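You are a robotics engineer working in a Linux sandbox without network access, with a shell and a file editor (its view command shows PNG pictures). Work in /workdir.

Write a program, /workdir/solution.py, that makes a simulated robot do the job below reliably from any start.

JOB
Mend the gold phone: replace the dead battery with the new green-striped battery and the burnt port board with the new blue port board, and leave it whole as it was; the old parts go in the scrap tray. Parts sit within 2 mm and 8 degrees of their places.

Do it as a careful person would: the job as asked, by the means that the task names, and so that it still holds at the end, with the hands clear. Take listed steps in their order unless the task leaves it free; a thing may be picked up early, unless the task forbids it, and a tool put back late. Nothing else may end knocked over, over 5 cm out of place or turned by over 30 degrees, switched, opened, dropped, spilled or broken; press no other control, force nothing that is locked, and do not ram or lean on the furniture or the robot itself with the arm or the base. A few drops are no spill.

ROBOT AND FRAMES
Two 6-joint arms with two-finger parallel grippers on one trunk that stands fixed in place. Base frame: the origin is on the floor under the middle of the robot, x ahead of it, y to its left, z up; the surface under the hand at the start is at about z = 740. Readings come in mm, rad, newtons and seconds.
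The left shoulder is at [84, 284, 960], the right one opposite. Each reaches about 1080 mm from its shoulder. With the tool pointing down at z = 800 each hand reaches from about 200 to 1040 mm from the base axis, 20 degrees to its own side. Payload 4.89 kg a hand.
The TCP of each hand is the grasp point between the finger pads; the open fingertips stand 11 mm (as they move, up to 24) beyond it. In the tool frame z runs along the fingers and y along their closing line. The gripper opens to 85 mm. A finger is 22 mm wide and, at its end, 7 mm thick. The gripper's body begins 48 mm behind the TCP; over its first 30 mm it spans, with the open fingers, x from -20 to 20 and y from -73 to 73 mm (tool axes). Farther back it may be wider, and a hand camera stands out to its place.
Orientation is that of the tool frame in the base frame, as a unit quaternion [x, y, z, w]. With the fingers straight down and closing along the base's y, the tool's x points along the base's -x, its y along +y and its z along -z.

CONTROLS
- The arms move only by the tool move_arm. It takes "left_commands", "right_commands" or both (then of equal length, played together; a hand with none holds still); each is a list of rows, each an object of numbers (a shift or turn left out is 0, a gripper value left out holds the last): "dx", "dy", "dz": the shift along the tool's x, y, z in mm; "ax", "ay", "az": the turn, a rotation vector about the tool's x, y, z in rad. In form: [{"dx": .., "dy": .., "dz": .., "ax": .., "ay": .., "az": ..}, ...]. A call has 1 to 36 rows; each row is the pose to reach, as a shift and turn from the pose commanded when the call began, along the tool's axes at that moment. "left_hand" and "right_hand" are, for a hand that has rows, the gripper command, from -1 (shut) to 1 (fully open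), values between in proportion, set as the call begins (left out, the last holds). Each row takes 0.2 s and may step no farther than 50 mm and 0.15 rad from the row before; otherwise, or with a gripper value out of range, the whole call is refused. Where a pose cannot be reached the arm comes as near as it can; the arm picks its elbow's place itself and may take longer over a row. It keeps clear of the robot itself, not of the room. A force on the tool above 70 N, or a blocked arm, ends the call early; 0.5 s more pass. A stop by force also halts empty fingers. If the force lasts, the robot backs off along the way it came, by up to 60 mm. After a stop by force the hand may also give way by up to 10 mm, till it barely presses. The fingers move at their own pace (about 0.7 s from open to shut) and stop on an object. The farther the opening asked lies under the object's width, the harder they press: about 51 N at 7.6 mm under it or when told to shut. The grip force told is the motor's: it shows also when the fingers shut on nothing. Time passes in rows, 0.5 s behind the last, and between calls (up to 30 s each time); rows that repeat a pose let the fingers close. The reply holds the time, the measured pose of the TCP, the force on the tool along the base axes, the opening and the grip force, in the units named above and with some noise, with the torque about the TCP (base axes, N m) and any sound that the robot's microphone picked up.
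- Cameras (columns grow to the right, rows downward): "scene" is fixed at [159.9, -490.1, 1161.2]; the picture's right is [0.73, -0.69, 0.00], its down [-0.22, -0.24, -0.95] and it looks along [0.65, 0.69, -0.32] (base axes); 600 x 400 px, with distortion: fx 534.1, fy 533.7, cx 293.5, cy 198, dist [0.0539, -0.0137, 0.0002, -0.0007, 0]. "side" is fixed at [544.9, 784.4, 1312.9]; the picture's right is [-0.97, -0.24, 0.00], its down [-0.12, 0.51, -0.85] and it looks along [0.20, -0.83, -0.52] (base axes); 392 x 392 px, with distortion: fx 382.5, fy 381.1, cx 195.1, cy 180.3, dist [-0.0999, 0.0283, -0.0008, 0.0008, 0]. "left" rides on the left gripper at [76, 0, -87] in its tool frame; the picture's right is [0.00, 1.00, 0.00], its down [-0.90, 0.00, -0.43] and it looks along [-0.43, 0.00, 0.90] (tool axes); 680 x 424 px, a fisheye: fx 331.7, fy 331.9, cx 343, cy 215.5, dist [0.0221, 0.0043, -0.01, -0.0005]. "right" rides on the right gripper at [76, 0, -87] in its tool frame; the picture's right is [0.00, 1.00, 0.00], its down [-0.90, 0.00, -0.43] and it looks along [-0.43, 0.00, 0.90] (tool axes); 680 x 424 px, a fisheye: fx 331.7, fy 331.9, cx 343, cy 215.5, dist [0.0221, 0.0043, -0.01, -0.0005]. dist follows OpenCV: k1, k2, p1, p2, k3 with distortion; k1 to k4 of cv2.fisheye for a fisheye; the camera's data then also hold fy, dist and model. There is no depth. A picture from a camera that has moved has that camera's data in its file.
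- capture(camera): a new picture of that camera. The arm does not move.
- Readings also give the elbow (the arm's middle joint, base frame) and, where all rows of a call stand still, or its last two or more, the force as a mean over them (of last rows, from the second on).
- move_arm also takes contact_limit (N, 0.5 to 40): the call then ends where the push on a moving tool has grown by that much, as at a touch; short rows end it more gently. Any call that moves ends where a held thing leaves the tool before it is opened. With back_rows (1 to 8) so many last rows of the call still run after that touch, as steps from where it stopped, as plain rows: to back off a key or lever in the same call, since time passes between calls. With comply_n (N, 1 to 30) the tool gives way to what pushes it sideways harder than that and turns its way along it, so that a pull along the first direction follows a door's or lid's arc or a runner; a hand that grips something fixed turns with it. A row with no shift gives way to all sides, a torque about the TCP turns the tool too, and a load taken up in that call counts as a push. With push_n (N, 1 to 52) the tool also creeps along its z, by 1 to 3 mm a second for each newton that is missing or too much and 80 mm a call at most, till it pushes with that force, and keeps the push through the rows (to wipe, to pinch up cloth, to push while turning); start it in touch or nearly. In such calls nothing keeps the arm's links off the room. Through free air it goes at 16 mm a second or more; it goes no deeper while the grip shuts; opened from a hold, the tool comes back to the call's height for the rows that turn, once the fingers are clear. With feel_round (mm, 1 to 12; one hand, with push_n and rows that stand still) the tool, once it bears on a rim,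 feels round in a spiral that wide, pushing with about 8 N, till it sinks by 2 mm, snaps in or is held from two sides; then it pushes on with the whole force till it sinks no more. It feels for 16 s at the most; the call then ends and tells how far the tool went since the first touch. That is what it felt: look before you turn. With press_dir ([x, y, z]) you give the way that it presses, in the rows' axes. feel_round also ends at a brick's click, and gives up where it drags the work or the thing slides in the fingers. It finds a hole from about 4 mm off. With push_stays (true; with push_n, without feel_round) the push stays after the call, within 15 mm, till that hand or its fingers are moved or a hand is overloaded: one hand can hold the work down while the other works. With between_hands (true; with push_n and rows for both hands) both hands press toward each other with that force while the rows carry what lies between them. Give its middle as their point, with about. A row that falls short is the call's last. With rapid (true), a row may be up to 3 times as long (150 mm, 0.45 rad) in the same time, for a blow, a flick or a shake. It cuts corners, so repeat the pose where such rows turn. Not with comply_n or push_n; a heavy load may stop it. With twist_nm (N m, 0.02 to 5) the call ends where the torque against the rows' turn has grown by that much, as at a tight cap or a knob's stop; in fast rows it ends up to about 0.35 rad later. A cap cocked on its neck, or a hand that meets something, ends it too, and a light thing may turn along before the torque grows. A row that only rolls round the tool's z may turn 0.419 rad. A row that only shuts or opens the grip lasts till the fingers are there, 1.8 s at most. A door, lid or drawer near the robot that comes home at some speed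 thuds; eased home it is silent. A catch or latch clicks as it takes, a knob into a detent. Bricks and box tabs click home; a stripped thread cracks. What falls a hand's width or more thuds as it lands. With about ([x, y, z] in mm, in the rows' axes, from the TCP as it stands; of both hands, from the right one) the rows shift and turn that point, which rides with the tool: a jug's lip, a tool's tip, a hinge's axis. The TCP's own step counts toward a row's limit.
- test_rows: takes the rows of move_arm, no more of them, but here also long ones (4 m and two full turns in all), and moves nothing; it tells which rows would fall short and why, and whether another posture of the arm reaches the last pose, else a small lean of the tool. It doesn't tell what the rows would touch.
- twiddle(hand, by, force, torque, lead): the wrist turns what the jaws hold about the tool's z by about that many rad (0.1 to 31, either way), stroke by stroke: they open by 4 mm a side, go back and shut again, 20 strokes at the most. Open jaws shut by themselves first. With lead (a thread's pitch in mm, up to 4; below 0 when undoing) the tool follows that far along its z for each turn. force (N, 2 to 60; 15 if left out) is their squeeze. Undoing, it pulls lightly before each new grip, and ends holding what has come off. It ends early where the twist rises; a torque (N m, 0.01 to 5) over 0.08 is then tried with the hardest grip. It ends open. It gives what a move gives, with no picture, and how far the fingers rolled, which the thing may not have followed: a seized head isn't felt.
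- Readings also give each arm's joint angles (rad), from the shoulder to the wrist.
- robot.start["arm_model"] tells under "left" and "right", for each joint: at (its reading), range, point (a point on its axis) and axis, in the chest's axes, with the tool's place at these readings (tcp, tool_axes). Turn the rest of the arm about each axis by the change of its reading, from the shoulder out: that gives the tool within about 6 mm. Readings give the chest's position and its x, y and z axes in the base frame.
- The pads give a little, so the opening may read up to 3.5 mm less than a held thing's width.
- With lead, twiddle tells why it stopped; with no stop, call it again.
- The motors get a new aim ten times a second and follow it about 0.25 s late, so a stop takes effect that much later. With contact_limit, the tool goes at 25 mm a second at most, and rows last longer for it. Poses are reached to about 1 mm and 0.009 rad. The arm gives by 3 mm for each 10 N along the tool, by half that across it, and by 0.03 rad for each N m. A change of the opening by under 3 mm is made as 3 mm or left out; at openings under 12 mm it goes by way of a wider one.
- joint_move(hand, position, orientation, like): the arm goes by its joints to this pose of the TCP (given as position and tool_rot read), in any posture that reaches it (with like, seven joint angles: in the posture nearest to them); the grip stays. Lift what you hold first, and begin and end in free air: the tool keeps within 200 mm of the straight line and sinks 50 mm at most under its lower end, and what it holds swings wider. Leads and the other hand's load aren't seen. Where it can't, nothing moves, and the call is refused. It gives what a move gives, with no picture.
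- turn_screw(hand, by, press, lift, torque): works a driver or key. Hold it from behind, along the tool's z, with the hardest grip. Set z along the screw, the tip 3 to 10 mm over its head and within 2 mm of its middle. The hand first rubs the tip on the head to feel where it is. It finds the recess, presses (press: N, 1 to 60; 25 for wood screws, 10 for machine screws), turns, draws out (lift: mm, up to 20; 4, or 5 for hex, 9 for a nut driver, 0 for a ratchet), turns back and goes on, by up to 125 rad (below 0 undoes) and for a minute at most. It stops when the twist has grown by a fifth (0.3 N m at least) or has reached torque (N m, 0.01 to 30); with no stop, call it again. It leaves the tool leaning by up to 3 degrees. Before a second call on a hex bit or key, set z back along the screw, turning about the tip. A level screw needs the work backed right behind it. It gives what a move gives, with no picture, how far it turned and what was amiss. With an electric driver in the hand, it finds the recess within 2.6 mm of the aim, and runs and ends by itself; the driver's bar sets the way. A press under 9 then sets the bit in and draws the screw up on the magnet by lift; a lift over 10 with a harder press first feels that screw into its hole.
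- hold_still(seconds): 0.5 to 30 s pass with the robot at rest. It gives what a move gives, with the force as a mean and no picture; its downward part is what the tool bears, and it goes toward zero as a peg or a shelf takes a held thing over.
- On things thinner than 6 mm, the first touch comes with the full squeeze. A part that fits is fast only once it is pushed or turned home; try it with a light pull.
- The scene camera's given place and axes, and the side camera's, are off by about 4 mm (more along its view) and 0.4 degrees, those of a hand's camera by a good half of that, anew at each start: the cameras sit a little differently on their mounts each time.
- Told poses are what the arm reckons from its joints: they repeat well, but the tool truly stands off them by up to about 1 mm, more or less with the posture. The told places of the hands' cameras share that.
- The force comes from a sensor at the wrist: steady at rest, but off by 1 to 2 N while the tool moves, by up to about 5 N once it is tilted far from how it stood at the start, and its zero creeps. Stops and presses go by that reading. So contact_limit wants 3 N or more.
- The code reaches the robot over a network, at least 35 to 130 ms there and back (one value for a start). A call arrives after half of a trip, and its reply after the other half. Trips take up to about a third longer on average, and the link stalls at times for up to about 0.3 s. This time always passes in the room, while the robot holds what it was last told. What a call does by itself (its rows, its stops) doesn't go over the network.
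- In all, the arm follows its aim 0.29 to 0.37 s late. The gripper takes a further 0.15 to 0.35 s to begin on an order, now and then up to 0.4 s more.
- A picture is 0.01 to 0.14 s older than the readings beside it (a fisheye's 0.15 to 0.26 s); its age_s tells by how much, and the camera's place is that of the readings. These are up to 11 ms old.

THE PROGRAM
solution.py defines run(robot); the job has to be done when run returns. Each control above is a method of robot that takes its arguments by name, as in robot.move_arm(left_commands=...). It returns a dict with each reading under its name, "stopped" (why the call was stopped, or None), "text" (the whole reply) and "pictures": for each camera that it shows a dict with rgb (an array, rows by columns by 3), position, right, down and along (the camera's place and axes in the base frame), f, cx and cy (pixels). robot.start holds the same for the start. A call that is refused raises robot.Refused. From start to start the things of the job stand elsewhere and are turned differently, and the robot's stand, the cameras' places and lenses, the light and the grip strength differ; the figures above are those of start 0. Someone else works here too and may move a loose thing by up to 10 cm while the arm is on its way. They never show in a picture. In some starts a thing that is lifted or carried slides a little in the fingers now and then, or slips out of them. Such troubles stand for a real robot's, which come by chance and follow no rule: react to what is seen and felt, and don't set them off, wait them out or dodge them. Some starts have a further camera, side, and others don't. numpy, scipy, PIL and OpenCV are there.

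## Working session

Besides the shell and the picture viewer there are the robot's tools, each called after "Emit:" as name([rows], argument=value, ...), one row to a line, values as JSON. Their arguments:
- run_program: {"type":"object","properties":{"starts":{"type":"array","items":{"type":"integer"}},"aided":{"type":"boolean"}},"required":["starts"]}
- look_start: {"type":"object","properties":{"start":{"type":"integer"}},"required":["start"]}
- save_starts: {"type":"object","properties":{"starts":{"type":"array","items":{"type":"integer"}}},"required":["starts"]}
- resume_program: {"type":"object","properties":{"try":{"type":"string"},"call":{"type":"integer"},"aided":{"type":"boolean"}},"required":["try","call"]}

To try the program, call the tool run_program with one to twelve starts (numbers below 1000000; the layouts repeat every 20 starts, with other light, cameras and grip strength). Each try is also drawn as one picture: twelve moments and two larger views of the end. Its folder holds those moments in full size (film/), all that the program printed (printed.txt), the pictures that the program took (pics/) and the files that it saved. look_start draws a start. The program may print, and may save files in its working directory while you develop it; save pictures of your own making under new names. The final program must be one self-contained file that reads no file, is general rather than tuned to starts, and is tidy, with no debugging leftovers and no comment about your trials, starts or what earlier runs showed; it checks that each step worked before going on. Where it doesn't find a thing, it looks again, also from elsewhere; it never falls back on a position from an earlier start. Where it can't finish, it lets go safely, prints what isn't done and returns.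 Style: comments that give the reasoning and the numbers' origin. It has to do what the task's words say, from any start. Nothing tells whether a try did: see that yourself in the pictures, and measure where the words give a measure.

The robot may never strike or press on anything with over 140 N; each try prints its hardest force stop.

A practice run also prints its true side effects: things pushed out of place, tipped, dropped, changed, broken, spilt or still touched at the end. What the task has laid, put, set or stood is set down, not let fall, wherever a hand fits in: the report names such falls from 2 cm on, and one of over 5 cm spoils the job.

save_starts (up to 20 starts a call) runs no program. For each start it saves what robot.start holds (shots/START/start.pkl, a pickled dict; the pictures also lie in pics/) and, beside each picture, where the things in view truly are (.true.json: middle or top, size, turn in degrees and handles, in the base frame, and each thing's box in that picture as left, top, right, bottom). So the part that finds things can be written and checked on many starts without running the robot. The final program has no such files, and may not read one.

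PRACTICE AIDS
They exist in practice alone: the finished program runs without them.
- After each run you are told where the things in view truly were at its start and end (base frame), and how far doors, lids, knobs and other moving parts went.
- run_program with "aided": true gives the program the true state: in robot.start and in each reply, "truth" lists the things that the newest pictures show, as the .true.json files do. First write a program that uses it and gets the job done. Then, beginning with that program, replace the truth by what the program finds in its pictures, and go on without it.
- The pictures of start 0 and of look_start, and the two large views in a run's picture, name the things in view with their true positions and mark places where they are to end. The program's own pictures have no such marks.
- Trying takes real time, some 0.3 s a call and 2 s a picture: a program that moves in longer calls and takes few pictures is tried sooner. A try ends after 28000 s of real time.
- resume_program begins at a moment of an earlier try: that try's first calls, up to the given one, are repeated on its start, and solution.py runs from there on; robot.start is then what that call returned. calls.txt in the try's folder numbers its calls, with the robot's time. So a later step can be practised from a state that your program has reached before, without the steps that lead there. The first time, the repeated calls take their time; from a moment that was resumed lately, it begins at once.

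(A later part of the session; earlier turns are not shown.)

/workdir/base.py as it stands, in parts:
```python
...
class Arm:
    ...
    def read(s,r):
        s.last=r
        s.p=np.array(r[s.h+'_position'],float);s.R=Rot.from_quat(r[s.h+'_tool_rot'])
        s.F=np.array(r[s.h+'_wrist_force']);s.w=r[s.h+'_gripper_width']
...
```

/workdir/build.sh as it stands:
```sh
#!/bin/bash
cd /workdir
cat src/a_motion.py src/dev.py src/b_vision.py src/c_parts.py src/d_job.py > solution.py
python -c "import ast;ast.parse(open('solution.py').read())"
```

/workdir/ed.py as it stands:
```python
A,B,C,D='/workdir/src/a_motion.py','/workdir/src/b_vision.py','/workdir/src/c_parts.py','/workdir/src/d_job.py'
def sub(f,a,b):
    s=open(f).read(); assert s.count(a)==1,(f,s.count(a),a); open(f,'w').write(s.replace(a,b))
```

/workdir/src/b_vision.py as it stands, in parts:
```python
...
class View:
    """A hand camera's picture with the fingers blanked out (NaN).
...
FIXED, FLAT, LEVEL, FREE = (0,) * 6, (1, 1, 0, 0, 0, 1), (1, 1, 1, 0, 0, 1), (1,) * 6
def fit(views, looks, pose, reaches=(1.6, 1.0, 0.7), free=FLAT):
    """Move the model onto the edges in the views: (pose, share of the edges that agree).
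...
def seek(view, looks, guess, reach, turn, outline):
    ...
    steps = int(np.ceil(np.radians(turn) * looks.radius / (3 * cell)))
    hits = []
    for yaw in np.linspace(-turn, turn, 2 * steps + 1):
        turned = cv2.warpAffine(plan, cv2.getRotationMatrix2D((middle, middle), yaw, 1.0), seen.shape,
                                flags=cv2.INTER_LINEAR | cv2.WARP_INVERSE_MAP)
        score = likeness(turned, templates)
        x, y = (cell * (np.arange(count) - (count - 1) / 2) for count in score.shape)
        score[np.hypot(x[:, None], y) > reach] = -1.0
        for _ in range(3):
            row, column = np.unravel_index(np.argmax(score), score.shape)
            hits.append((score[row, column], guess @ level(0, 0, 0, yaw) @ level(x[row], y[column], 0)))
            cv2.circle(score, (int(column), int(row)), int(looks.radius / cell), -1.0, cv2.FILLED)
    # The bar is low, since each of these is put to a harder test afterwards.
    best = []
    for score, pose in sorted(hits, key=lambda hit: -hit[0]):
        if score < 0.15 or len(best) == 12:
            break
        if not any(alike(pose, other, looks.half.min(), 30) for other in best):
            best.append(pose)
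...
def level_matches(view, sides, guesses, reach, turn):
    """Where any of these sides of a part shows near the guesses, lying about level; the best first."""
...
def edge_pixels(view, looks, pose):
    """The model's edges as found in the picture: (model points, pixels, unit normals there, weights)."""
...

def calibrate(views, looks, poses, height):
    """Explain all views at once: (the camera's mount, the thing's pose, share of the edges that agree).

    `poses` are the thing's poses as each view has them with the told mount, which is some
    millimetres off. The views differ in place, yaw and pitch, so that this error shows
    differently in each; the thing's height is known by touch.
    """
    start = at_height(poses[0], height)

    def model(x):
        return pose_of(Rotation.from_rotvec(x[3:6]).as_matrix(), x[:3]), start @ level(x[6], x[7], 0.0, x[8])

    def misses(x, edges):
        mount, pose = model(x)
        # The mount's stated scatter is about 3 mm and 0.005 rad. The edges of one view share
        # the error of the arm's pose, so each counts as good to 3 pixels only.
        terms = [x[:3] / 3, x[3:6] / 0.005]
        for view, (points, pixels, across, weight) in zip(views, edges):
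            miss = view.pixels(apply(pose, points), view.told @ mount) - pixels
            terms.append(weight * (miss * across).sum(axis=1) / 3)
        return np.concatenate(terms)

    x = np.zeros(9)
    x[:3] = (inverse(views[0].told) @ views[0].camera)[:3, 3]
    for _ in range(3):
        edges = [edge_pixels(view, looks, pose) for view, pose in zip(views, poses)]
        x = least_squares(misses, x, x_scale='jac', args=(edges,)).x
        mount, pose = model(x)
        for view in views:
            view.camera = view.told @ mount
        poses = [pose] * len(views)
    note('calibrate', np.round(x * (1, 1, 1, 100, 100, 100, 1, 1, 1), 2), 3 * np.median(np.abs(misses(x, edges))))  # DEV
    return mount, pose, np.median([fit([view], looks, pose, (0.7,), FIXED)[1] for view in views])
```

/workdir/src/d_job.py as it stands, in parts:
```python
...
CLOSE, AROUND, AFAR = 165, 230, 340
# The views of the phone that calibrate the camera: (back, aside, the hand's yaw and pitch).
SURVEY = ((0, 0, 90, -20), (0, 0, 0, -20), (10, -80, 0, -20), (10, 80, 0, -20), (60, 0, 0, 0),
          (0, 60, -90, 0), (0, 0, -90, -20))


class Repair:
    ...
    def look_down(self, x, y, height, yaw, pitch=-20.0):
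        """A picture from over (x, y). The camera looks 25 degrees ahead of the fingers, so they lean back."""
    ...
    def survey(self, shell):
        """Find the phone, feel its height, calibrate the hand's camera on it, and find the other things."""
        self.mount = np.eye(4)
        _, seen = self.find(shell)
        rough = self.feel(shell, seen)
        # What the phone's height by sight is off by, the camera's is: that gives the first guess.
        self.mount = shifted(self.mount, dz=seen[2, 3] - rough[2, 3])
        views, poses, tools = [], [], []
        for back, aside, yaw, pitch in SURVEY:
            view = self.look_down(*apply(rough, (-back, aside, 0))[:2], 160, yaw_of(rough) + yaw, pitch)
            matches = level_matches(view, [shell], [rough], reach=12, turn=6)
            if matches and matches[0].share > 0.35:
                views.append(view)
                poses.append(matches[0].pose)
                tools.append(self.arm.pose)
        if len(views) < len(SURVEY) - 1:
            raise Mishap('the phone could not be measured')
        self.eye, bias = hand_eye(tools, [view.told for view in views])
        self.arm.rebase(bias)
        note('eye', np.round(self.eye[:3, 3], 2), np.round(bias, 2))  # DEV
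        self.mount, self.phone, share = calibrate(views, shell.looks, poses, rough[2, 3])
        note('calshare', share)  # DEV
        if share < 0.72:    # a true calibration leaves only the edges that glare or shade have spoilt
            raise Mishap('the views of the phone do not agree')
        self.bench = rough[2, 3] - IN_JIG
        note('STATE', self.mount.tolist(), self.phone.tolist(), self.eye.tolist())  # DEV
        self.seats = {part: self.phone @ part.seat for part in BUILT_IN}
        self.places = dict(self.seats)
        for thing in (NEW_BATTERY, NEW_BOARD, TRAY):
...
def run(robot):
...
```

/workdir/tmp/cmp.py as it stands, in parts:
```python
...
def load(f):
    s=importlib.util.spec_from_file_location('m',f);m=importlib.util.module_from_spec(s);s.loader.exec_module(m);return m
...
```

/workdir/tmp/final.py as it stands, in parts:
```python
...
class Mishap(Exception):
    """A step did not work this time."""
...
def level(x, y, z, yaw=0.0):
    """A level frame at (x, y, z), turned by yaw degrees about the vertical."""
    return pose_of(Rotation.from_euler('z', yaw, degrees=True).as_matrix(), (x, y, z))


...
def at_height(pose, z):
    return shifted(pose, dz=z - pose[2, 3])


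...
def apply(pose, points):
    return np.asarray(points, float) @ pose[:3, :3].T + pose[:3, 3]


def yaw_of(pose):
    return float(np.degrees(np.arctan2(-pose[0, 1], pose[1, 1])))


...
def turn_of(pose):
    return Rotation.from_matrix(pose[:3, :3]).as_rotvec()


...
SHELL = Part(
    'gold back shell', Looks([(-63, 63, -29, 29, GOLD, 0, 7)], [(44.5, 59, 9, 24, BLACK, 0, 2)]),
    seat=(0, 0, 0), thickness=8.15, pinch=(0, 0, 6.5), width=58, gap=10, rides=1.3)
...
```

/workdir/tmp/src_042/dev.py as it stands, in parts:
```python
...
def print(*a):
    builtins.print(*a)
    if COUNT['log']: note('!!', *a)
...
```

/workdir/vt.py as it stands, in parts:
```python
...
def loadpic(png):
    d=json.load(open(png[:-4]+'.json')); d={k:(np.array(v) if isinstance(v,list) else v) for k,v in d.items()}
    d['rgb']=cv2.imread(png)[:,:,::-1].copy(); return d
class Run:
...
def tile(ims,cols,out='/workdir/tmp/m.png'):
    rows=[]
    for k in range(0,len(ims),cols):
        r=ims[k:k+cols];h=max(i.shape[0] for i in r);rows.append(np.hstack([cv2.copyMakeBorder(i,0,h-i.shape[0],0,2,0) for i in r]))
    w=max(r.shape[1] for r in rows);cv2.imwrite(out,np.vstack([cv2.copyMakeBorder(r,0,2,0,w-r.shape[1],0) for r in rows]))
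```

View /workdir/tmp/m.png

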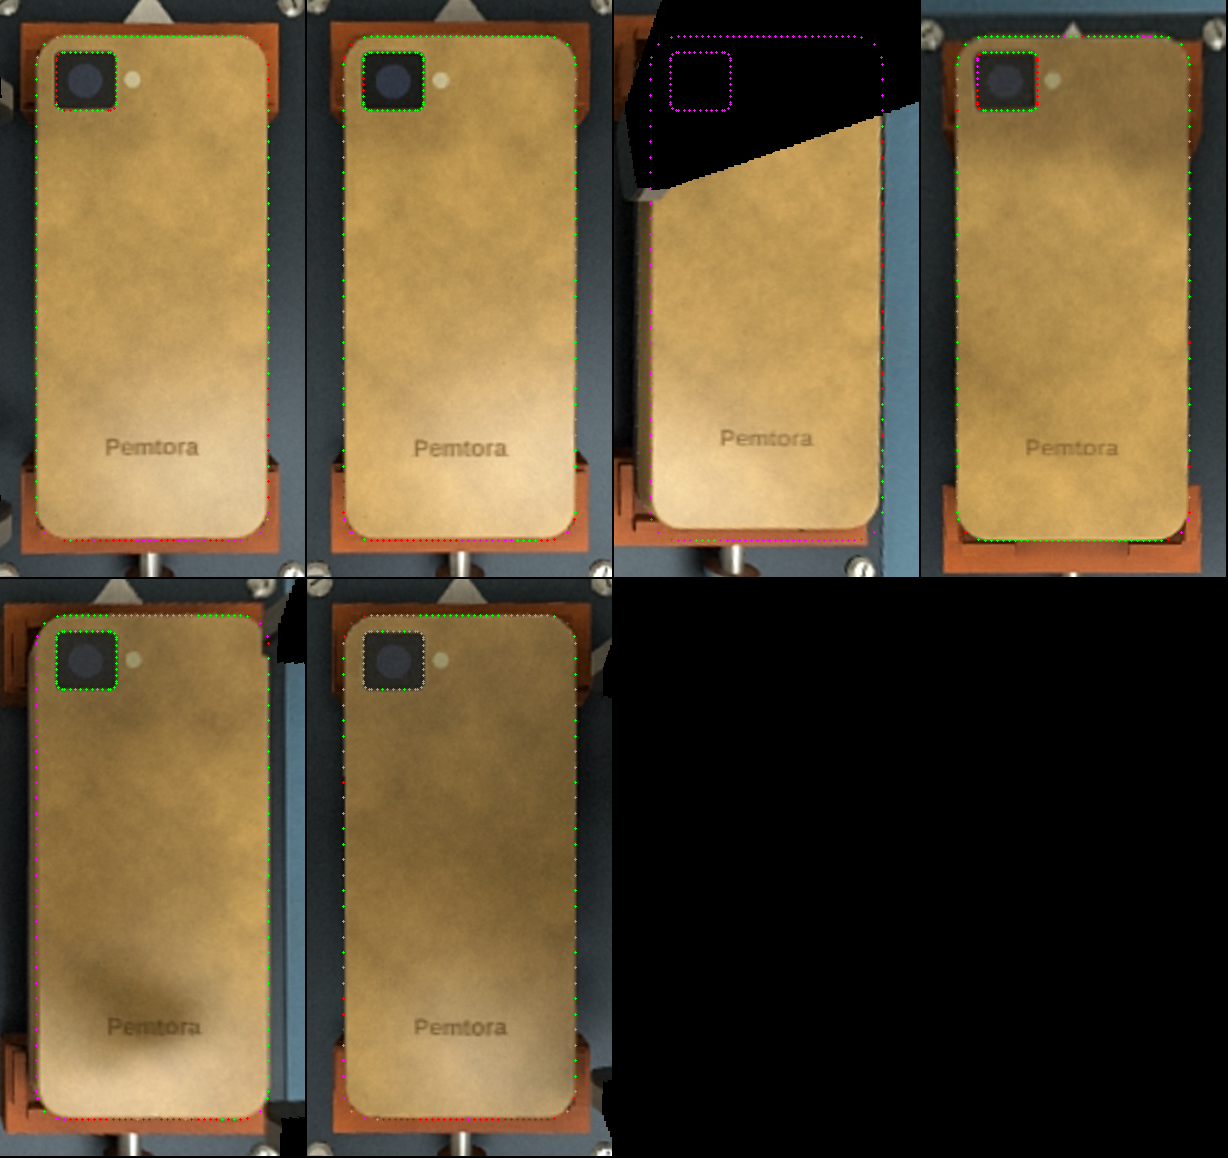

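```bash
cd /workdir && nproc && cat > tmp/calall.py <<'E'
import vt
from vt import *
import builtins
from multiprocessing import Pool
cv2.setNumThreads(1)
vt.note=lambda *a:None
P=builtins.print
EYE=Run('043_start48').eye
def one(run):
    fs=sorted(glob.glob(f'runs/{run}/pics/*_left.png'),key=lambda f:int(os.path.basename(f).split('_')[0]))[:30]
    ps=[json.load(open(f[:-4]+'.json'))['position'] for f in fs]
    i=next(i for i in range(3,len(ps)-6) if all(abs(p[2]-900)<3 for p in ps[i:i+7]))
    height=771.6;eye=EYE
    if os.path.exists(f'runs/{run}/log.txt'):
        r=Run(run);height=r.phone[2,3];eye=r.eye
    v0=View(loadpic(fs[i-1]),eye,np.eye(4),85)
    seen=level_matches(v0,[SHELL],[level(*ps[i+1][:2],770,0)],10,20)[0].pose
    rough=at_height(seen,height); mount=level(0,0,seen[2,3]-height)
    mk=lambda:[View(loadpic(f),eye,mount,85) for f in fs[i:i+7]]
    vs=mk();ms=[level_matches(v,[SHELL],[rough],12,6) for v in vs]
    ok=[k for k in range(7) if ms[k] and ms[k][0].share>.35]
    out=run.ljust(12)+' miss '+str([k for k in range(7) if k not in ok]).ljust(7)
    m,ph,sh=calibrate([vs[k] for k in ok],SHELL.looks,[ms[k][0].pose for k in ok],height)
    out+=f' old yaw {yaw_of(ph):5.2f} sh {sh:.2f} min {min(fit([vs[k]],SHELL.looks,ph,(.7,),FIXED)[1] for k in ok):.2f}'
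    y0=yaw_of(ph)
    vs=mk();ok=[k for k in ok if k not in (2,3)]
    m,ph,sh=calibrate([vs[k] for k in ok+[2,3]],SHELL.looks,[ms[k][0].pose for k in ok],height)
    out+=f' | new yaw {yaw_of(ph):5.2f} sh {sh:.2f} '+str(np.round([fit([v],SHELL.looks,ph,(.7,),FIXED)[1] for v in vs],2))+' rot '+str(np.round(turn_of(m)*100,2))
    return out,y0,yaw_of(ph)
runs=sorted(os.path.basename(d) for k in sys.argv[1:] for d in glob.glob(f'runs/{k}_start*'))
with Pool(4) as p: res=p.map(one,runs)
for r in res: P(r[0])
P(np.std([r[1:] for r in res],axis=0))
E
PYTHONPATH=.:$PYTHONPATH timeout 560 python tmp/calall.py 036 039 042 043
```

```text
2
036_start20  miss []      old yaw  0.18 sh 0.94 min 0.68 | new yaw  0.17 sh 0.94 [0.94 0.91 0.67 0.75 0.94 0.97 0.98] rot [-0.19  0.22 -0.11]
036_start21  miss []      old yaw -0.06 sh 0.93 min 0.74 | new yaw -0.06 sh 0.92 [0.94 0.92 0.77 0.74 0.96 0.96 0.92] rot [-0.09  0.06 -0.13]
036_start22  miss []      old yaw  0.21 sh 0.94 min 0.60 | new yaw  0.21 sh 0.93 [0.94 0.99 0.75 0.59 0.93 0.87 0.95] rot [-0.1   0.04  0.34]
036_start23  miss []      old yaw  0.14 sh 0.95 min 0.75 | new yaw  0.15 sh 0.96 [0.98 0.96 0.79 0.75 0.8  0.97 0.97] rot [-0.5   0.13 -0.26]
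036_start24  miss []      old yaw  0.14 sh 0.84 min 0.77 | new yaw  0.14 sh 0.84 [0.9  0.92 0.79 0.77 0.84 0.79 0.95] rot [-0.2   0.01  0.03]
036_start25  miss []      old yaw  0.09 sh 0.92 min 0.74 | new yaw  0.08 sh 0.92 [0.93 0.94 0.77 0.74 0.92 0.83 0.97] rot [-0.46 -0.42 -0.  ]
036_start26  miss []      old yaw  0.04 sh 0.83 min 0.77 | new yaw  0.05 sh 0.90 [0.92 0.92 0.77 0.77 0.9  0.79 0.96] rot [-0.47 -0.21 -0.05]
036_start27  miss []      old yaw  0.01 sh 0.92 min 0.77 | new yaw -0.02 sh 0.92 [0.96 0.96 0.79 0.78 0.92 0.92 0.94] rot [0.09 0.31 0.05]
036_start28  miss []      old yaw  0.02 sh 0.91 min 0.76 | new yaw  0.01 sh 0.91 [0.93 0.76 0.78 0.78 0.96 0.91 0.96] rot [-0.22  0.06 -0.07]
036_start3   miss []      old yaw  0.13 sh 0.96 min 0.77 | new yaw  0.11 sh 0.95 [0.97 0.93 0.78 0.77 0.95 0.97 0.97] rot [ 0.07  0.17 -0.13]
039_start29  miss []      old yaw  0.25 sh 0.83 min 0.62 | new yaw  0.23 sh 0.84 [0.84 0.9  0.79 0.63 0.92 0.71 0.97] rot [-0.32  0.01  0.28]
039_start30  miss []      old yaw  0.00 sh 0.83 min 0.66 | new yaw  0.00 sh 0.84 [0.98 0.84 0.74 0.7  0.78 0.92 0.96] rot [-0.11 -0.03 -0.15]
039_start31  miss []      old yaw  0.04 sh 0.87 min 0.78 | new yaw  0.03 sh 0.88 [0.88 0.93 0.77 0.78 0.9  0.91 0.85] rot [-0.55 -0.11  0.11]
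039_start32  miss []      old yaw  0.15 sh 0.90 min 0.77 | new yaw  0.15 sh 0.90 [0.98 0.9  0.77 0.78 0.89 0.96 0.94] rot [ 0.01  0.54 -0.04]
039_start33  miss []      old yaw  0.00 sh 0.90 min 0.73 | new yaw -0.02 sh 0.93 [0.91 0.93 0.75 0.78 0.93 0.97 0.93] rot [-0.27  0.07  0.04]
039_start34  miss []      old yaw  0.06 sh 0.89 min 0.76 | new yaw  0.05 sh 0.85 [0.93 0.9  0.82 0.78 0.85 0.79 0.94] rot [-0.29  0.06  0.45]
039_start35  miss []      old yaw  0.11 sh 0.90 min 0.72 | new yaw  0.10 sh 0.89 [0.92 0.89 0.82 0.79 0.74 0.93 0.91] rot [ 0.21 -0.35 -0.1 ]
039_start36  miss []      old yaw -0.02 sh 0.91 min 0.75 | new yaw -0.02 sh 0.91 [0.91 0.92 0.77 0.78 0.95 0.9  0.98] rot [-0.12 -0.35  0.08]
039_start37  miss []      old yaw  0.00 sh 0.91 min 0.72 | new yaw  0.00 sh 0.91 [0.99 0.97 0.81 0.77 0.91 0.72 0.97] rot [-0.34  0.11  0.31]
039_start38  miss []      old yaw  0.07 sh 0.89 min 0.79 | new yaw  0.07 sh 0.89 [0.89 0.87 0.79 0.79 0.93 0.95 0.97] rot [-0.24 -0.3   0.35]
039_start39  miss []      old yaw -0.01 sh 0.86 min 0.70 | new yaw -0.01 sh 0.85 [0.95 0.93 0.75 0.7  0.78 0.85 0.96] rot [-0.31  0.15  0.2 ]
039_start40  miss []      old yaw  0.17 sh 0.48 min 0.00 | new yaw  0.01 sh 0.91 [0.91 0.93 0.62 0.47 0.94 0.91 0.95] rot [0.18 0.03 0.1 ]
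042_start41  miss []      old yaw  0.09 sh 0.92 min 0.79 | new yaw  0.08 sh 0.92 [0.95 0.95 0.79 0.73 0.92 0.96 0.92] rot [ 0.02 -0.03  0.09]
042_start42  miss []      old yaw  0.10 sh 0.94 min 0.75 | new yaw  0.10 sh 0.92 [0.98 0.89 0.79 0.75 0.96 0.98 0.92] rot [-0.    0.15 -0.05]
042_start43  miss []      old yaw  0.03 sh 0.88 min 0.75 | new yaw  0.02 sh 0.90 [0.9  0.92 0.81 0.79 0.76 0.98 0.94] rot [-0.14 -0.17 -0.1 ]
042_start44  miss []      old yaw  0.16 sh 0.92 min 0.75 | new yaw  0.15 sh 0.92 [0.87 0.92 0.78 0.78 0.92 0.98 0.92] rot [ 0.17 -0.28  0.29]
042_start45  miss []      old yaw -0.14 sh 0.95 min 0.74 | new yaw -0.14 sh 0.96 [0.96 0.99 0.74 0.75 0.95 0.97 1.  ] rot [ 0.17 -0.05  0.07]
042_start46  miss []      old yaw  0.03 sh 0.88 min 0.47 | new yaw -0.01 sh 0.90 [0.88 0.91 0.47 0.79 0.9  0.96 0.92] rot [-0.34 -0.41  0.12]
042_start47  miss []      old yaw  0.01 sh 0.94 min 0.77 | new yaw  0.01 sh 0.94 [0.94 0.97 0.81 0.77 0.94 0.99 0.89] rot [ 0.01 -0.1   0.33]
042_start48  miss []      old yaw  0.14 sh 0.93 min 0.78 | new yaw  0.14 sh 0.93 [0.92 0.97 0.78 0.78 0.93 0.98 0.96] rot [-0.31 -0.33  0.19]
042_start49  miss []      old yaw  0.03 sh 0.93 min 0.81 | new yaw  0.03 sh 0.94 [0.94 0.96 0.81 0.81 0.93 0.94 0.98] rot [-0.18  0.37 -0.12]
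042_start50  miss []      old yaw  0.11 sh 0.96 min 0.78 | new yaw  0.11 sh 0.95 [0.96 0.95 0.78 0.78 0.82 0.98 0.98] rot [-0.36  0.1   0.02]
042_start51  miss []      old yaw -0.05 sh 0.94 min 0.78 | new yaw -0.06 sh 0.94 [0.94 0.96 0.78 0.78 0.94 0.96 0.97] rot [-0.25 -0.12 -0.28]
042_start52  miss []      old yaw  0.16 sh 0.95 min 0.60 | new yaw  0.17 sh 0.95 [0.99 0.96 0.66 0.79 0.95 0.89 0.98] rot [0.08 0.3  0.37]
043_start44  miss []      old yaw  0.07 sh 0.79 min 0.74 | new yaw  0.06 sh 0.85 [0.95 0.87 0.81 0.77 0.76 0.85 0.92] rot [ 0.17 -0.16  0.43]
043_start46  miss [2]     old yaw  1.47 sh 0.77 min 0.14 | new yaw -0.05 sh 0.92 [0.92 0.93 0.82 0.78 0.77 0.92 0.96] rot [-0.48 -0.28  0.3 ]
043_start48  miss []      old yaw  0.18 sh 0.94 min 0.77 | new yaw  0.18 sh 0.94 [0.98 0.98 0.78 0.77 0.94 0.91 0.97] rot [-0.23  0.09  0.2 ]
[0.24074235 0.08327086]
```

```bash
cd /workdir && python - <<'E'
import json,glob,os,numpy as np
for s in (44,48):
    fs=sorted(glob.glob(f'runs/042_start{s}/pics/*_left.json'),key=lambda f:int(os.path.basename(f).split('_')[0]))
    print(s,' '.join(f"{os.path.basename(f)[:3]}:{np.round(json.load(open(f))['position']).astype(int).tolist()}".replace(' ','') for f in fs[-42:-12]))
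E
python - <<'E'
from vt import *
r=Run('043_start44')
ims=[]
for n in (82,83,84):
    im=cv2.imread(r.files[n]);cv2.putText(im,str(n),(4,16),0,.6,(0,255,255),2);ims.append(im)
tile(ims,2,'tmp/m1.png')
print([l[:120] for l in r.lines if 'felt gold' in l or 'FIT hover | gold' in l])
E
```

```text
44 418:[731,159,906] 432:[559,296,1040] 434:[601,333,905] 436:[533,335,859] 439:[601,334,905] 441:[601,333,970] 443:[594,390,905] 445:[558,297,1040] 448:[594,389,905] 450:[594,389,905] 452:[641,336,904] 454:[637,446,905] 456:[526,388,860] 462:[526,387,849] 472:[558,297,1040] 475:[548,333,905] 477:[479,333,859] 483:[478,334,850] 486:[701,149,887] 494:[770,149,905] 508:[558,296,1040] 510:[523,144,905] 512:[451,145,860] 518:[452,143,849] 521:[710,147,885] 529:[783,149,905] 544:[559,297,1040] 546:[583,147,905] 548:[507,148,859] 554:[507,148,849]
48 421:[734,159,905] 435:[561,296,1040] 437:[501,150,905] 439:[433,151,860] 442:[501,150,905] 444:[501,150,970] 446:[414,193,904] 449:[560,297,1040] 451:[413,194,905] 453:[414,194,905] 455:[458,137,905] 457:[461,249,905] 459:[345,197,859] 465:[346,196,849] 476:[560,295,1040] 478:[502,149,905] 480:[432,150,860] 486:[433,150,850] 489:[702,148,886] 497:[772,150,905] 511:[559,297,1040] 513:[593,339,904] 515:[520,339,859] 521:[521,339,849] 524:[713,147,885] 533:[786,148,905] 547:[559,296,1040] 549:[591,153,906] 551:[514,153,860] 557:[516,153,849]
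['felt gold back shell [738.27 147.18 771.5 ] over table seat -0.1 over bench 31.2', 'felt gold back shell [480.55 212.68 748.45] over table seat -23.15 over bench 8.15', '   FIT hover | gold back shell | [0.8  0.18 0.  ] -0.08 0.89 | at [480.55, 212.68, 748.45, -6.31]']
```

View /workdir/tmp/m1.png

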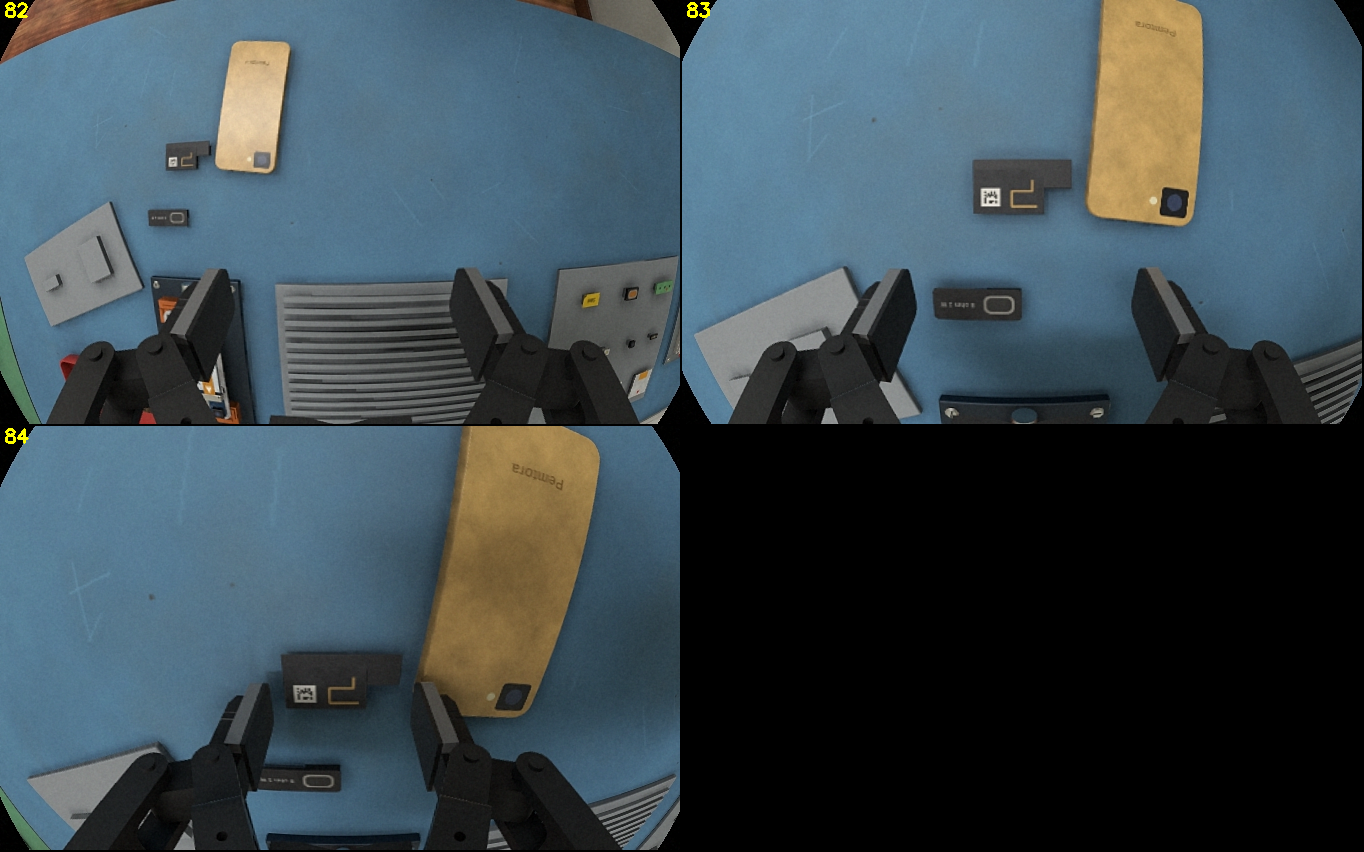

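```bash
cd /workdir && python - <<'E'
from ed import *
sub(B,'''def calibrate(views, looks, poses, height):
    """Explain all views at once: (the camera's mount, the thing's pose, share of the edges that agree).

    `poses` are the thing's poses as each view has them with the told mount, which is some
    millimetres off. The views differ in place, yaw and pitch, so that this error shows
    differently in each; the thing's height is known by touch.
    """
    start = at_height(poses[0], height)
''','''def calibrate(views, matched, looks, height):
    """Explain all views at once: (the camera's mount, the thing's pose, share of the edges that agree).

    `matched` pairs some of the views with the thing's pose as they have it with the told mount,
    which is some millimetres off. The views differ in place, yaw and pitch, so that this error
    shows differently in each; the thing's height is known by touch. The other views join in from
    the second round on, when it is known where the thing shows in them.
    """
    start = at_height(matched[0][1], height)
''')
sub(B,'''        for view, (points, pixels, across, weight) in zip(views, edges):
''','''        for view, points, pixels, across, weight in edges:
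''')
sub(B,'''    for _ in range(3):
        edges = [edge_pixels(view, looks, pose) for view, pose in zip(views, poses)]
''','''    for _ in range(4):
        edges = [(view, *edge_pixels(view, looks, pose)) for view, pose in matched]
''')
sub(B,'''        poses = [pose] * len(views)
''','''        matched = [(view, pose) for view in views]
''')
sub(D,'''        views, poses, tools = [], [], []
        for back, aside, yaw, pitch in SURVEY:
            view = self.look_down(*apply(rough, (-back, aside, 0))[:2], 160, yaw_of(rough) + yaw, pitch)
            matches = level_matches(view, [shell], [rough], reach=12, turn=6)
            if matches and matches[0].share > 0.35:
                views.append(view)
                poses.append(matches[0].pose)
                tools.append(self.arm.pose)
        if len(views) < len(SURVEY) - 1:
            raise Mishap('the phone could not be measured')
''','''        views, tools, matched = [], [], []
        for back, aside, yaw, pitch in SURVEY:
            view = self.look_down(*apply(rough, (-back, aside, 0))[:2], 160, yaw_of(rough) + yaw, pitch)
            views.append(view)
            tools.append(self.arm.pose)
            # From the flanks a finger hides one end of the shell, and a clamp would pass for the other.
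            matches = level_matches(view, [shell], [rough], reach=12, turn=6) if abs(aside) < FLANK else []
            if matches and matches[0].share > shell.least_share:
                matched.append((view, matches[0].pose))
        if len(matched) < 4:    # of the five full views, one may be spoilt by glare
            raise Mishap('the phone could not be measured')
''')
sub(D,'''calibrate(views, shell.looks, poses, rough[2, 3])''','''calibrate(views, matched, shell.looks, rough[2, 3])''')
sub(D,'''# The views of the phone that calibrate the camera: (back, aside, the hand's yaw and pitch).
SURVEY = ((0, 0, 90, -20), (0, 0, 0, -20), (10, -80, 0, -20), (10, 80, 0, -20), (60, 0, 0, 0),
''','''# The views of the phone that calibrate the camera: (back, aside, the hand's yaw and pitch).
# Those from the flanks tell the camera's roll: 0.005 rad of it shift the phone by a pixel there.
FLANK = 80
SURVEY = ((0, 0, 90, -20), (0, 0, 0, -20), (10, -FLANK, 0, -20), (10, FLANK, 0, -20), (60, 0, 0, 0),
''')
E
cat > tmp/calall.py <<'E'
import vt
from vt import *
import builtins
from multiprocessing import Pool
cv2.setNumThreads(1)
vt.note=lambda *a:None
P=builtins.print
EYE=Run('043_start48').eye
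def one(run):
    fs=sorted(glob.glob(f'runs/{run}/pics/*_left.png'),key=lambda f:int(os.path.basename(f).split('_')[0]))[:30]
    ps=[json.load(open(f[:-4]+'.json'))['position'] for f in fs]
    i=next(i for i in range(3,len(ps)-6) if all(abs(p[2]-900)<3 for p in ps[i:i+7]))
    height=771.6;eye=EYE
    if os.path.exists(f'runs/{run}/log.txt'):
        r=Run(run);height=r.phone[2,3];eye=r.eye
    v0=View(loadpic(fs[i-1]),eye,np.eye(4),85)
    seen=level_matches(v0,[SHELL],[level(*ps[i+1][:2],770,0)],10,20)[0].pose
    rough=at_height(seen,height); mount=level(0,0,seen[2,3]-height)
    mk=lambda:[View(loadpic(f),eye,mount,85) for f in fs[i:i+7]]
    vs=mk();ms={k:level_matches(vs[k],[SHELL],[rough],12,6) for k in (0,1,4,5,6)}
    least=min(m[0].share if m else 0 for m in ms.values())
    res=[]
    for drop in (None,0,1,4,5,6):
        vs=mk()
        m,ph,sh=calibrate(vs,[(vs[k],ms[k][0].pose) for k in ms if k!=drop and ms[k]],SHELL.looks,height)
        res.append((*ph[:2,3],yaw_of(ph),sh))
    res=np.array(res)
    return f'{run:12} least match {least:.2f} yaw {res[0,2]:5.2f} share {res[0,3]:.2f} spread if one view is dropped {np.round(np.ptp(res,axis=0),2)}'
runs=sorted(os.path.basename(d) for k in sys.argv[1:] for d in glob.glob(f'runs/{k}_start*'))
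with Pool(2) as p:
    for r in p.map(one,runs): P(r)
E
PYTHONPATH=.:$PYTHONPATH timeout 570 python tmp/calall.py 039 042 043
```

```text
039_start29  least match 0.89 yaw  0.22 share 0.84 spread if one view is dropped [0. 0. 0. 0.]
039_start30  least match 0.93 yaw  0.00 share 0.84 spread if one view is dropped [0.   0.   0.   0.01]
039_start31  least match 0.91 yaw  0.03 share 0.88 spread if one view is dropped [0.   0.   0.   0.01]
039_start32  least match 0.92 yaw  0.15 share 0.91 spread if one view is dropped [0.   0.   0.   0.01]
039_start33  least match 0.88 yaw -0.02 share 0.93 spread if one view is dropped [0. 0. 0. 0.]
039_start34  least match 0.94 yaw  0.05 share 0.85 spread if one view is dropped [0. 0. 0. 0.]
039_start35  least match 0.92 yaw  0.10 share 0.89 spread if one view is dropped [0.02 0.   0.   0.03]
039_start36  least match 0.92 yaw -0.02 share 0.91 spread if one view is dropped [0. 0. 0. 0.]
039_start37  least match 0.91 yaw  0.00 share 0.91 spread if one view is dropped [0. 0. 0. 0.]
039_start38  least match 0.91 yaw  0.07 share 0.89 spread if one view is dropped [0. 0. 0. 0.]
039_start39  least match 0.92 yaw -0.01 share 0.85 spread if one view is dropped [0.   0.   0.   0.01]
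039_start40  least match 0.62 yaw  0.05 share 0.94 spread if one view is dropped [1.63 0.66 0.06 0.52]
042_start41  least match 0.93 yaw  0.08 share 0.93 spread if one view is dropped [0. 0. 0. 0.]
042_start42  least match 0.91 yaw  0.10 share 0.92 spread if one view is dropped [0. 0. 0. 0.]
042_start43  least match 0.93 yaw  0.02 share 0.89 spread if one view is dropped [0. 0. 0. 0.]
042_start44  least match 0.88 yaw  0.15 share 0.91 spread if one view is dropped [0.01 0.   0.   0.01]
042_start45  least match 0.93 yaw -0.14 share 0.97 spread if one view is dropped [0.   0.   0.   0.01]
042_start46  least match 0.90 yaw  0.00 share 0.90 spread if one view is dropped [0. 0. 0. 0.]
042_start47  least match 0.92 yaw  0.01 share 0.94 spread if one view is dropped [0. 0. 0. 0.]
042_start48  least match 0.90 yaw  0.14 share 0.93 spread if one view is dropped [0. 0. 0. 0.]
042_start49  least match 0.93 yaw  0.03 share 0.94 spread if one view is dropped [0.   0.   0.   0.01]
042_start50  least match 0.94 yaw  0.11 share 0.95 spread if one view is dropped [0. 0. 0. 0.]
042_start51  least match 0.95 yaw -0.05 share 0.94 spread if one view is dropped [0. 0. 0. 0.]
042_start52  least match 0.94 yaw  0.16 share 0.95 spread if one view is dropped [0. 0. 0. 0.]
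043_start44  least match 0.91 yaw  0.05 share 0.85 spread if one view is dropped [0.01 0.01 0.   0.  ]
043_start46  least match 0.92 yaw -0.05 share 0.92 spread if one view is dropped [0.02 0.   0.   0.01]
043_start48  least match 0.95 yaw  0.18 share 0.94 spread if one view is dropped [0.   0.   0.   0.01]
```

```bash
cd /workdir && python - <<'E'
s=open('tmp/calall.py').read()
s=s.replace("for drop in (None,0,1,4,5,6):","for drop in ((),*__import__('itertools').combinations((0,1,4,5,6),2)):").replace("if k!=drop and ms[k]","if k not in drop and ms[k] and ms[k][0].share>.75").replace("one view is","two views are")
s=s.replace("runs=sorted(os.path.basename(d) for k in sys.argv[1:] for d in glob.glob(f'runs/{k}_start*'))","runs=sys.argv[1:]")
open('tmp/calall3.py','w').write(s)
E
PYTHONPATH=.:$PYTHONPATH timeout 570 python tmp/calall3.py 039_start40 042_start46 043_start46 043_start44 039_start29 039_start35 042_start52 036_start22 036_start24 039_start31
```

```text
039_start40  least match 0.62 yaw  0.04 share 0.94 spread if two views are dropped [5.63 1.87 1.04 0.81]
042_start46  least match 0.90 yaw  0.00 share 0.90 spread if two views are dropped [0.   0.   0.   0.01]
043_start46  least match 0.92 yaw -0.05 share 0.92 spread if two views are dropped [0.04 0.   0.   0.03]
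043_start44  least match 0.91 yaw  0.05 share 0.85 spread if two views are dropped [0.02 0.01 0.   0.  ]
039_start29  least match 0.89 yaw  0.22 share 0.84 spread if two views are dropped [0. 0. 0. 0.]
039_start35  least match 0.92 yaw  0.10 share 0.89 spread if two views are dropped [0.02 0.   0.   0.03]
042_start52  least match 0.94 yaw  0.16 share 0.95 spread if two views are dropped [0. 0. 0. 0.]
036_start22  least match 0.95 yaw  0.21 share 0.93 spread if two views are dropped [0.   0.   0.   0.01]
036_start24  least match 0.90 yaw  0.14 share 0.85 spread if two views are dropped [0.   0.   0.   0.01]
039_start31  least match 0.91 yaw  0.03 share 0.88 spread if two views are dropped [0.   0.   0.   0.01]
```

```bash
cd /workdir && python - <<'E'
from ed import *
sub(D,'''            if matches and matches[0].share > shell.least_share:
                matched.append((view, matches[0].pose))
        if len(matched) < 4:    # of the five full views, one may be spoilt by glare
''','''            if matches and matches[0].share > 0.75:    # in a full view, about 0.9 of its edges agree
                matched.append((view, matches[0].pose))
        if len(matched) < 3:    # it takes three to fix the mount's shift and the phone's place
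''')
E
./build.sh; ls *.png tmp/*leaf* 2>/dev/null; grep -ril leaflet --include=*.md --include=*.txt . 2>/dev/null | head -3; ls; ls runs | head -20
```

```text
./runs/006_start0/printed.txt
./runs/004_start2/printed.txt
./runs/007_start0/printed.txt
base.py
build.sh
cal.py
crop.py
crops.py
drops.py
ed.py
final.sh
geo.py
idx.py
ik.py
lg.sh
m1.py
m2.py
m3.py
m4.py
m5.py
m6.py
m7.py
m8.py
m9.py
main.py
mkexp.py
mont.py
n1.py
n10.py
n11.py
n12.py
n13.py
n14.py
n2.py
n3.py
n4.py
n5.py
n6.py
n7.py
n8.py
n9.py
old.py
ortho.py
pics
runs
sc.py
shots
solution.py
src
start0
summ.py
t.py
tmp
tr.py
ver.py
vt.py
002_start0
003_start0
004_start2
005_start0
006_start0
007_start0
008_start0
009_start0
010_start0
011_start0
012_start0
013_start0
014_start0
015_start0
016_start0
017_start0
018_start0
019_start0
020_start0
021_start0
```

```bash
cd /workdir && ls runs/002_start0/pics runs/003_start0/pics | grep png | tr '\n' ' '; python - <<'E'
import json,glob,numpy as np
best=[]
for f in glob.glob('runs/00[2-7]_start*/pics/*_left.json')+glob.glob('runs/00[2-7]_start*/pics/*_right.json'):
    d=json.load(open(f));p=np.array(d['position']);a=np.array(d['along']);v=np.array([1015,200,873])-p
    if v@a/np.linalg.norm(v)>.85: best.append((round(np.linalg.norm(v)),f))
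print(sorted(best)[:6])
E
```

```text
000_left.png 000_right.png 000_scene.png 000_side.png 002_left.png 004_left.png 007_left.png 009_left.png 011_left.png 013_left.png 016_left.png 018_left.png 020_left.png 023_left.png 025_left.png 027_left.png 030_left.png 032_left.png 034_left.png 037_left.png 039_left.png 041_left.png 044_left.png 046_left.png 000_left.png 000_right.png 000_scene.png 000_side.png 005_right.png 007_right.png 009_right.png 011_right.png 014_right.png 016_right.png 018_right.png 020_right.png 023_right.png 025_right.png 028_right.png 030_right.png 032_right.png 035_right.png 037_right.png 039_right.png 042_right.png 044_right.png 047_right.png [(141, 'runs/004_start2/pics/014_left.json'), (169, 'runs/004_start2/pics/005_left.json'), (171, 'runs/004_start2/pics/007_left.json'), (188, 'runs/002_start0/pics/020_left.json'), (202, 'runs/002_start0/pics/023_left.json'), (206, 'runs/002_start0/pics/009_left.json')]
```

```bash
cd /workdir && python - <<'E'
from vt import *
ims=[cv2.resize(cv2.imread(f'runs/004_start2/pics/{n}_left.png')[:,100:580],None,fx=1.7,fy=1.7,interpolation=cv2.INTER_CUBIC) for n in ('005','007')]
tile(ims,2)
E
```

```text
(no output)
```

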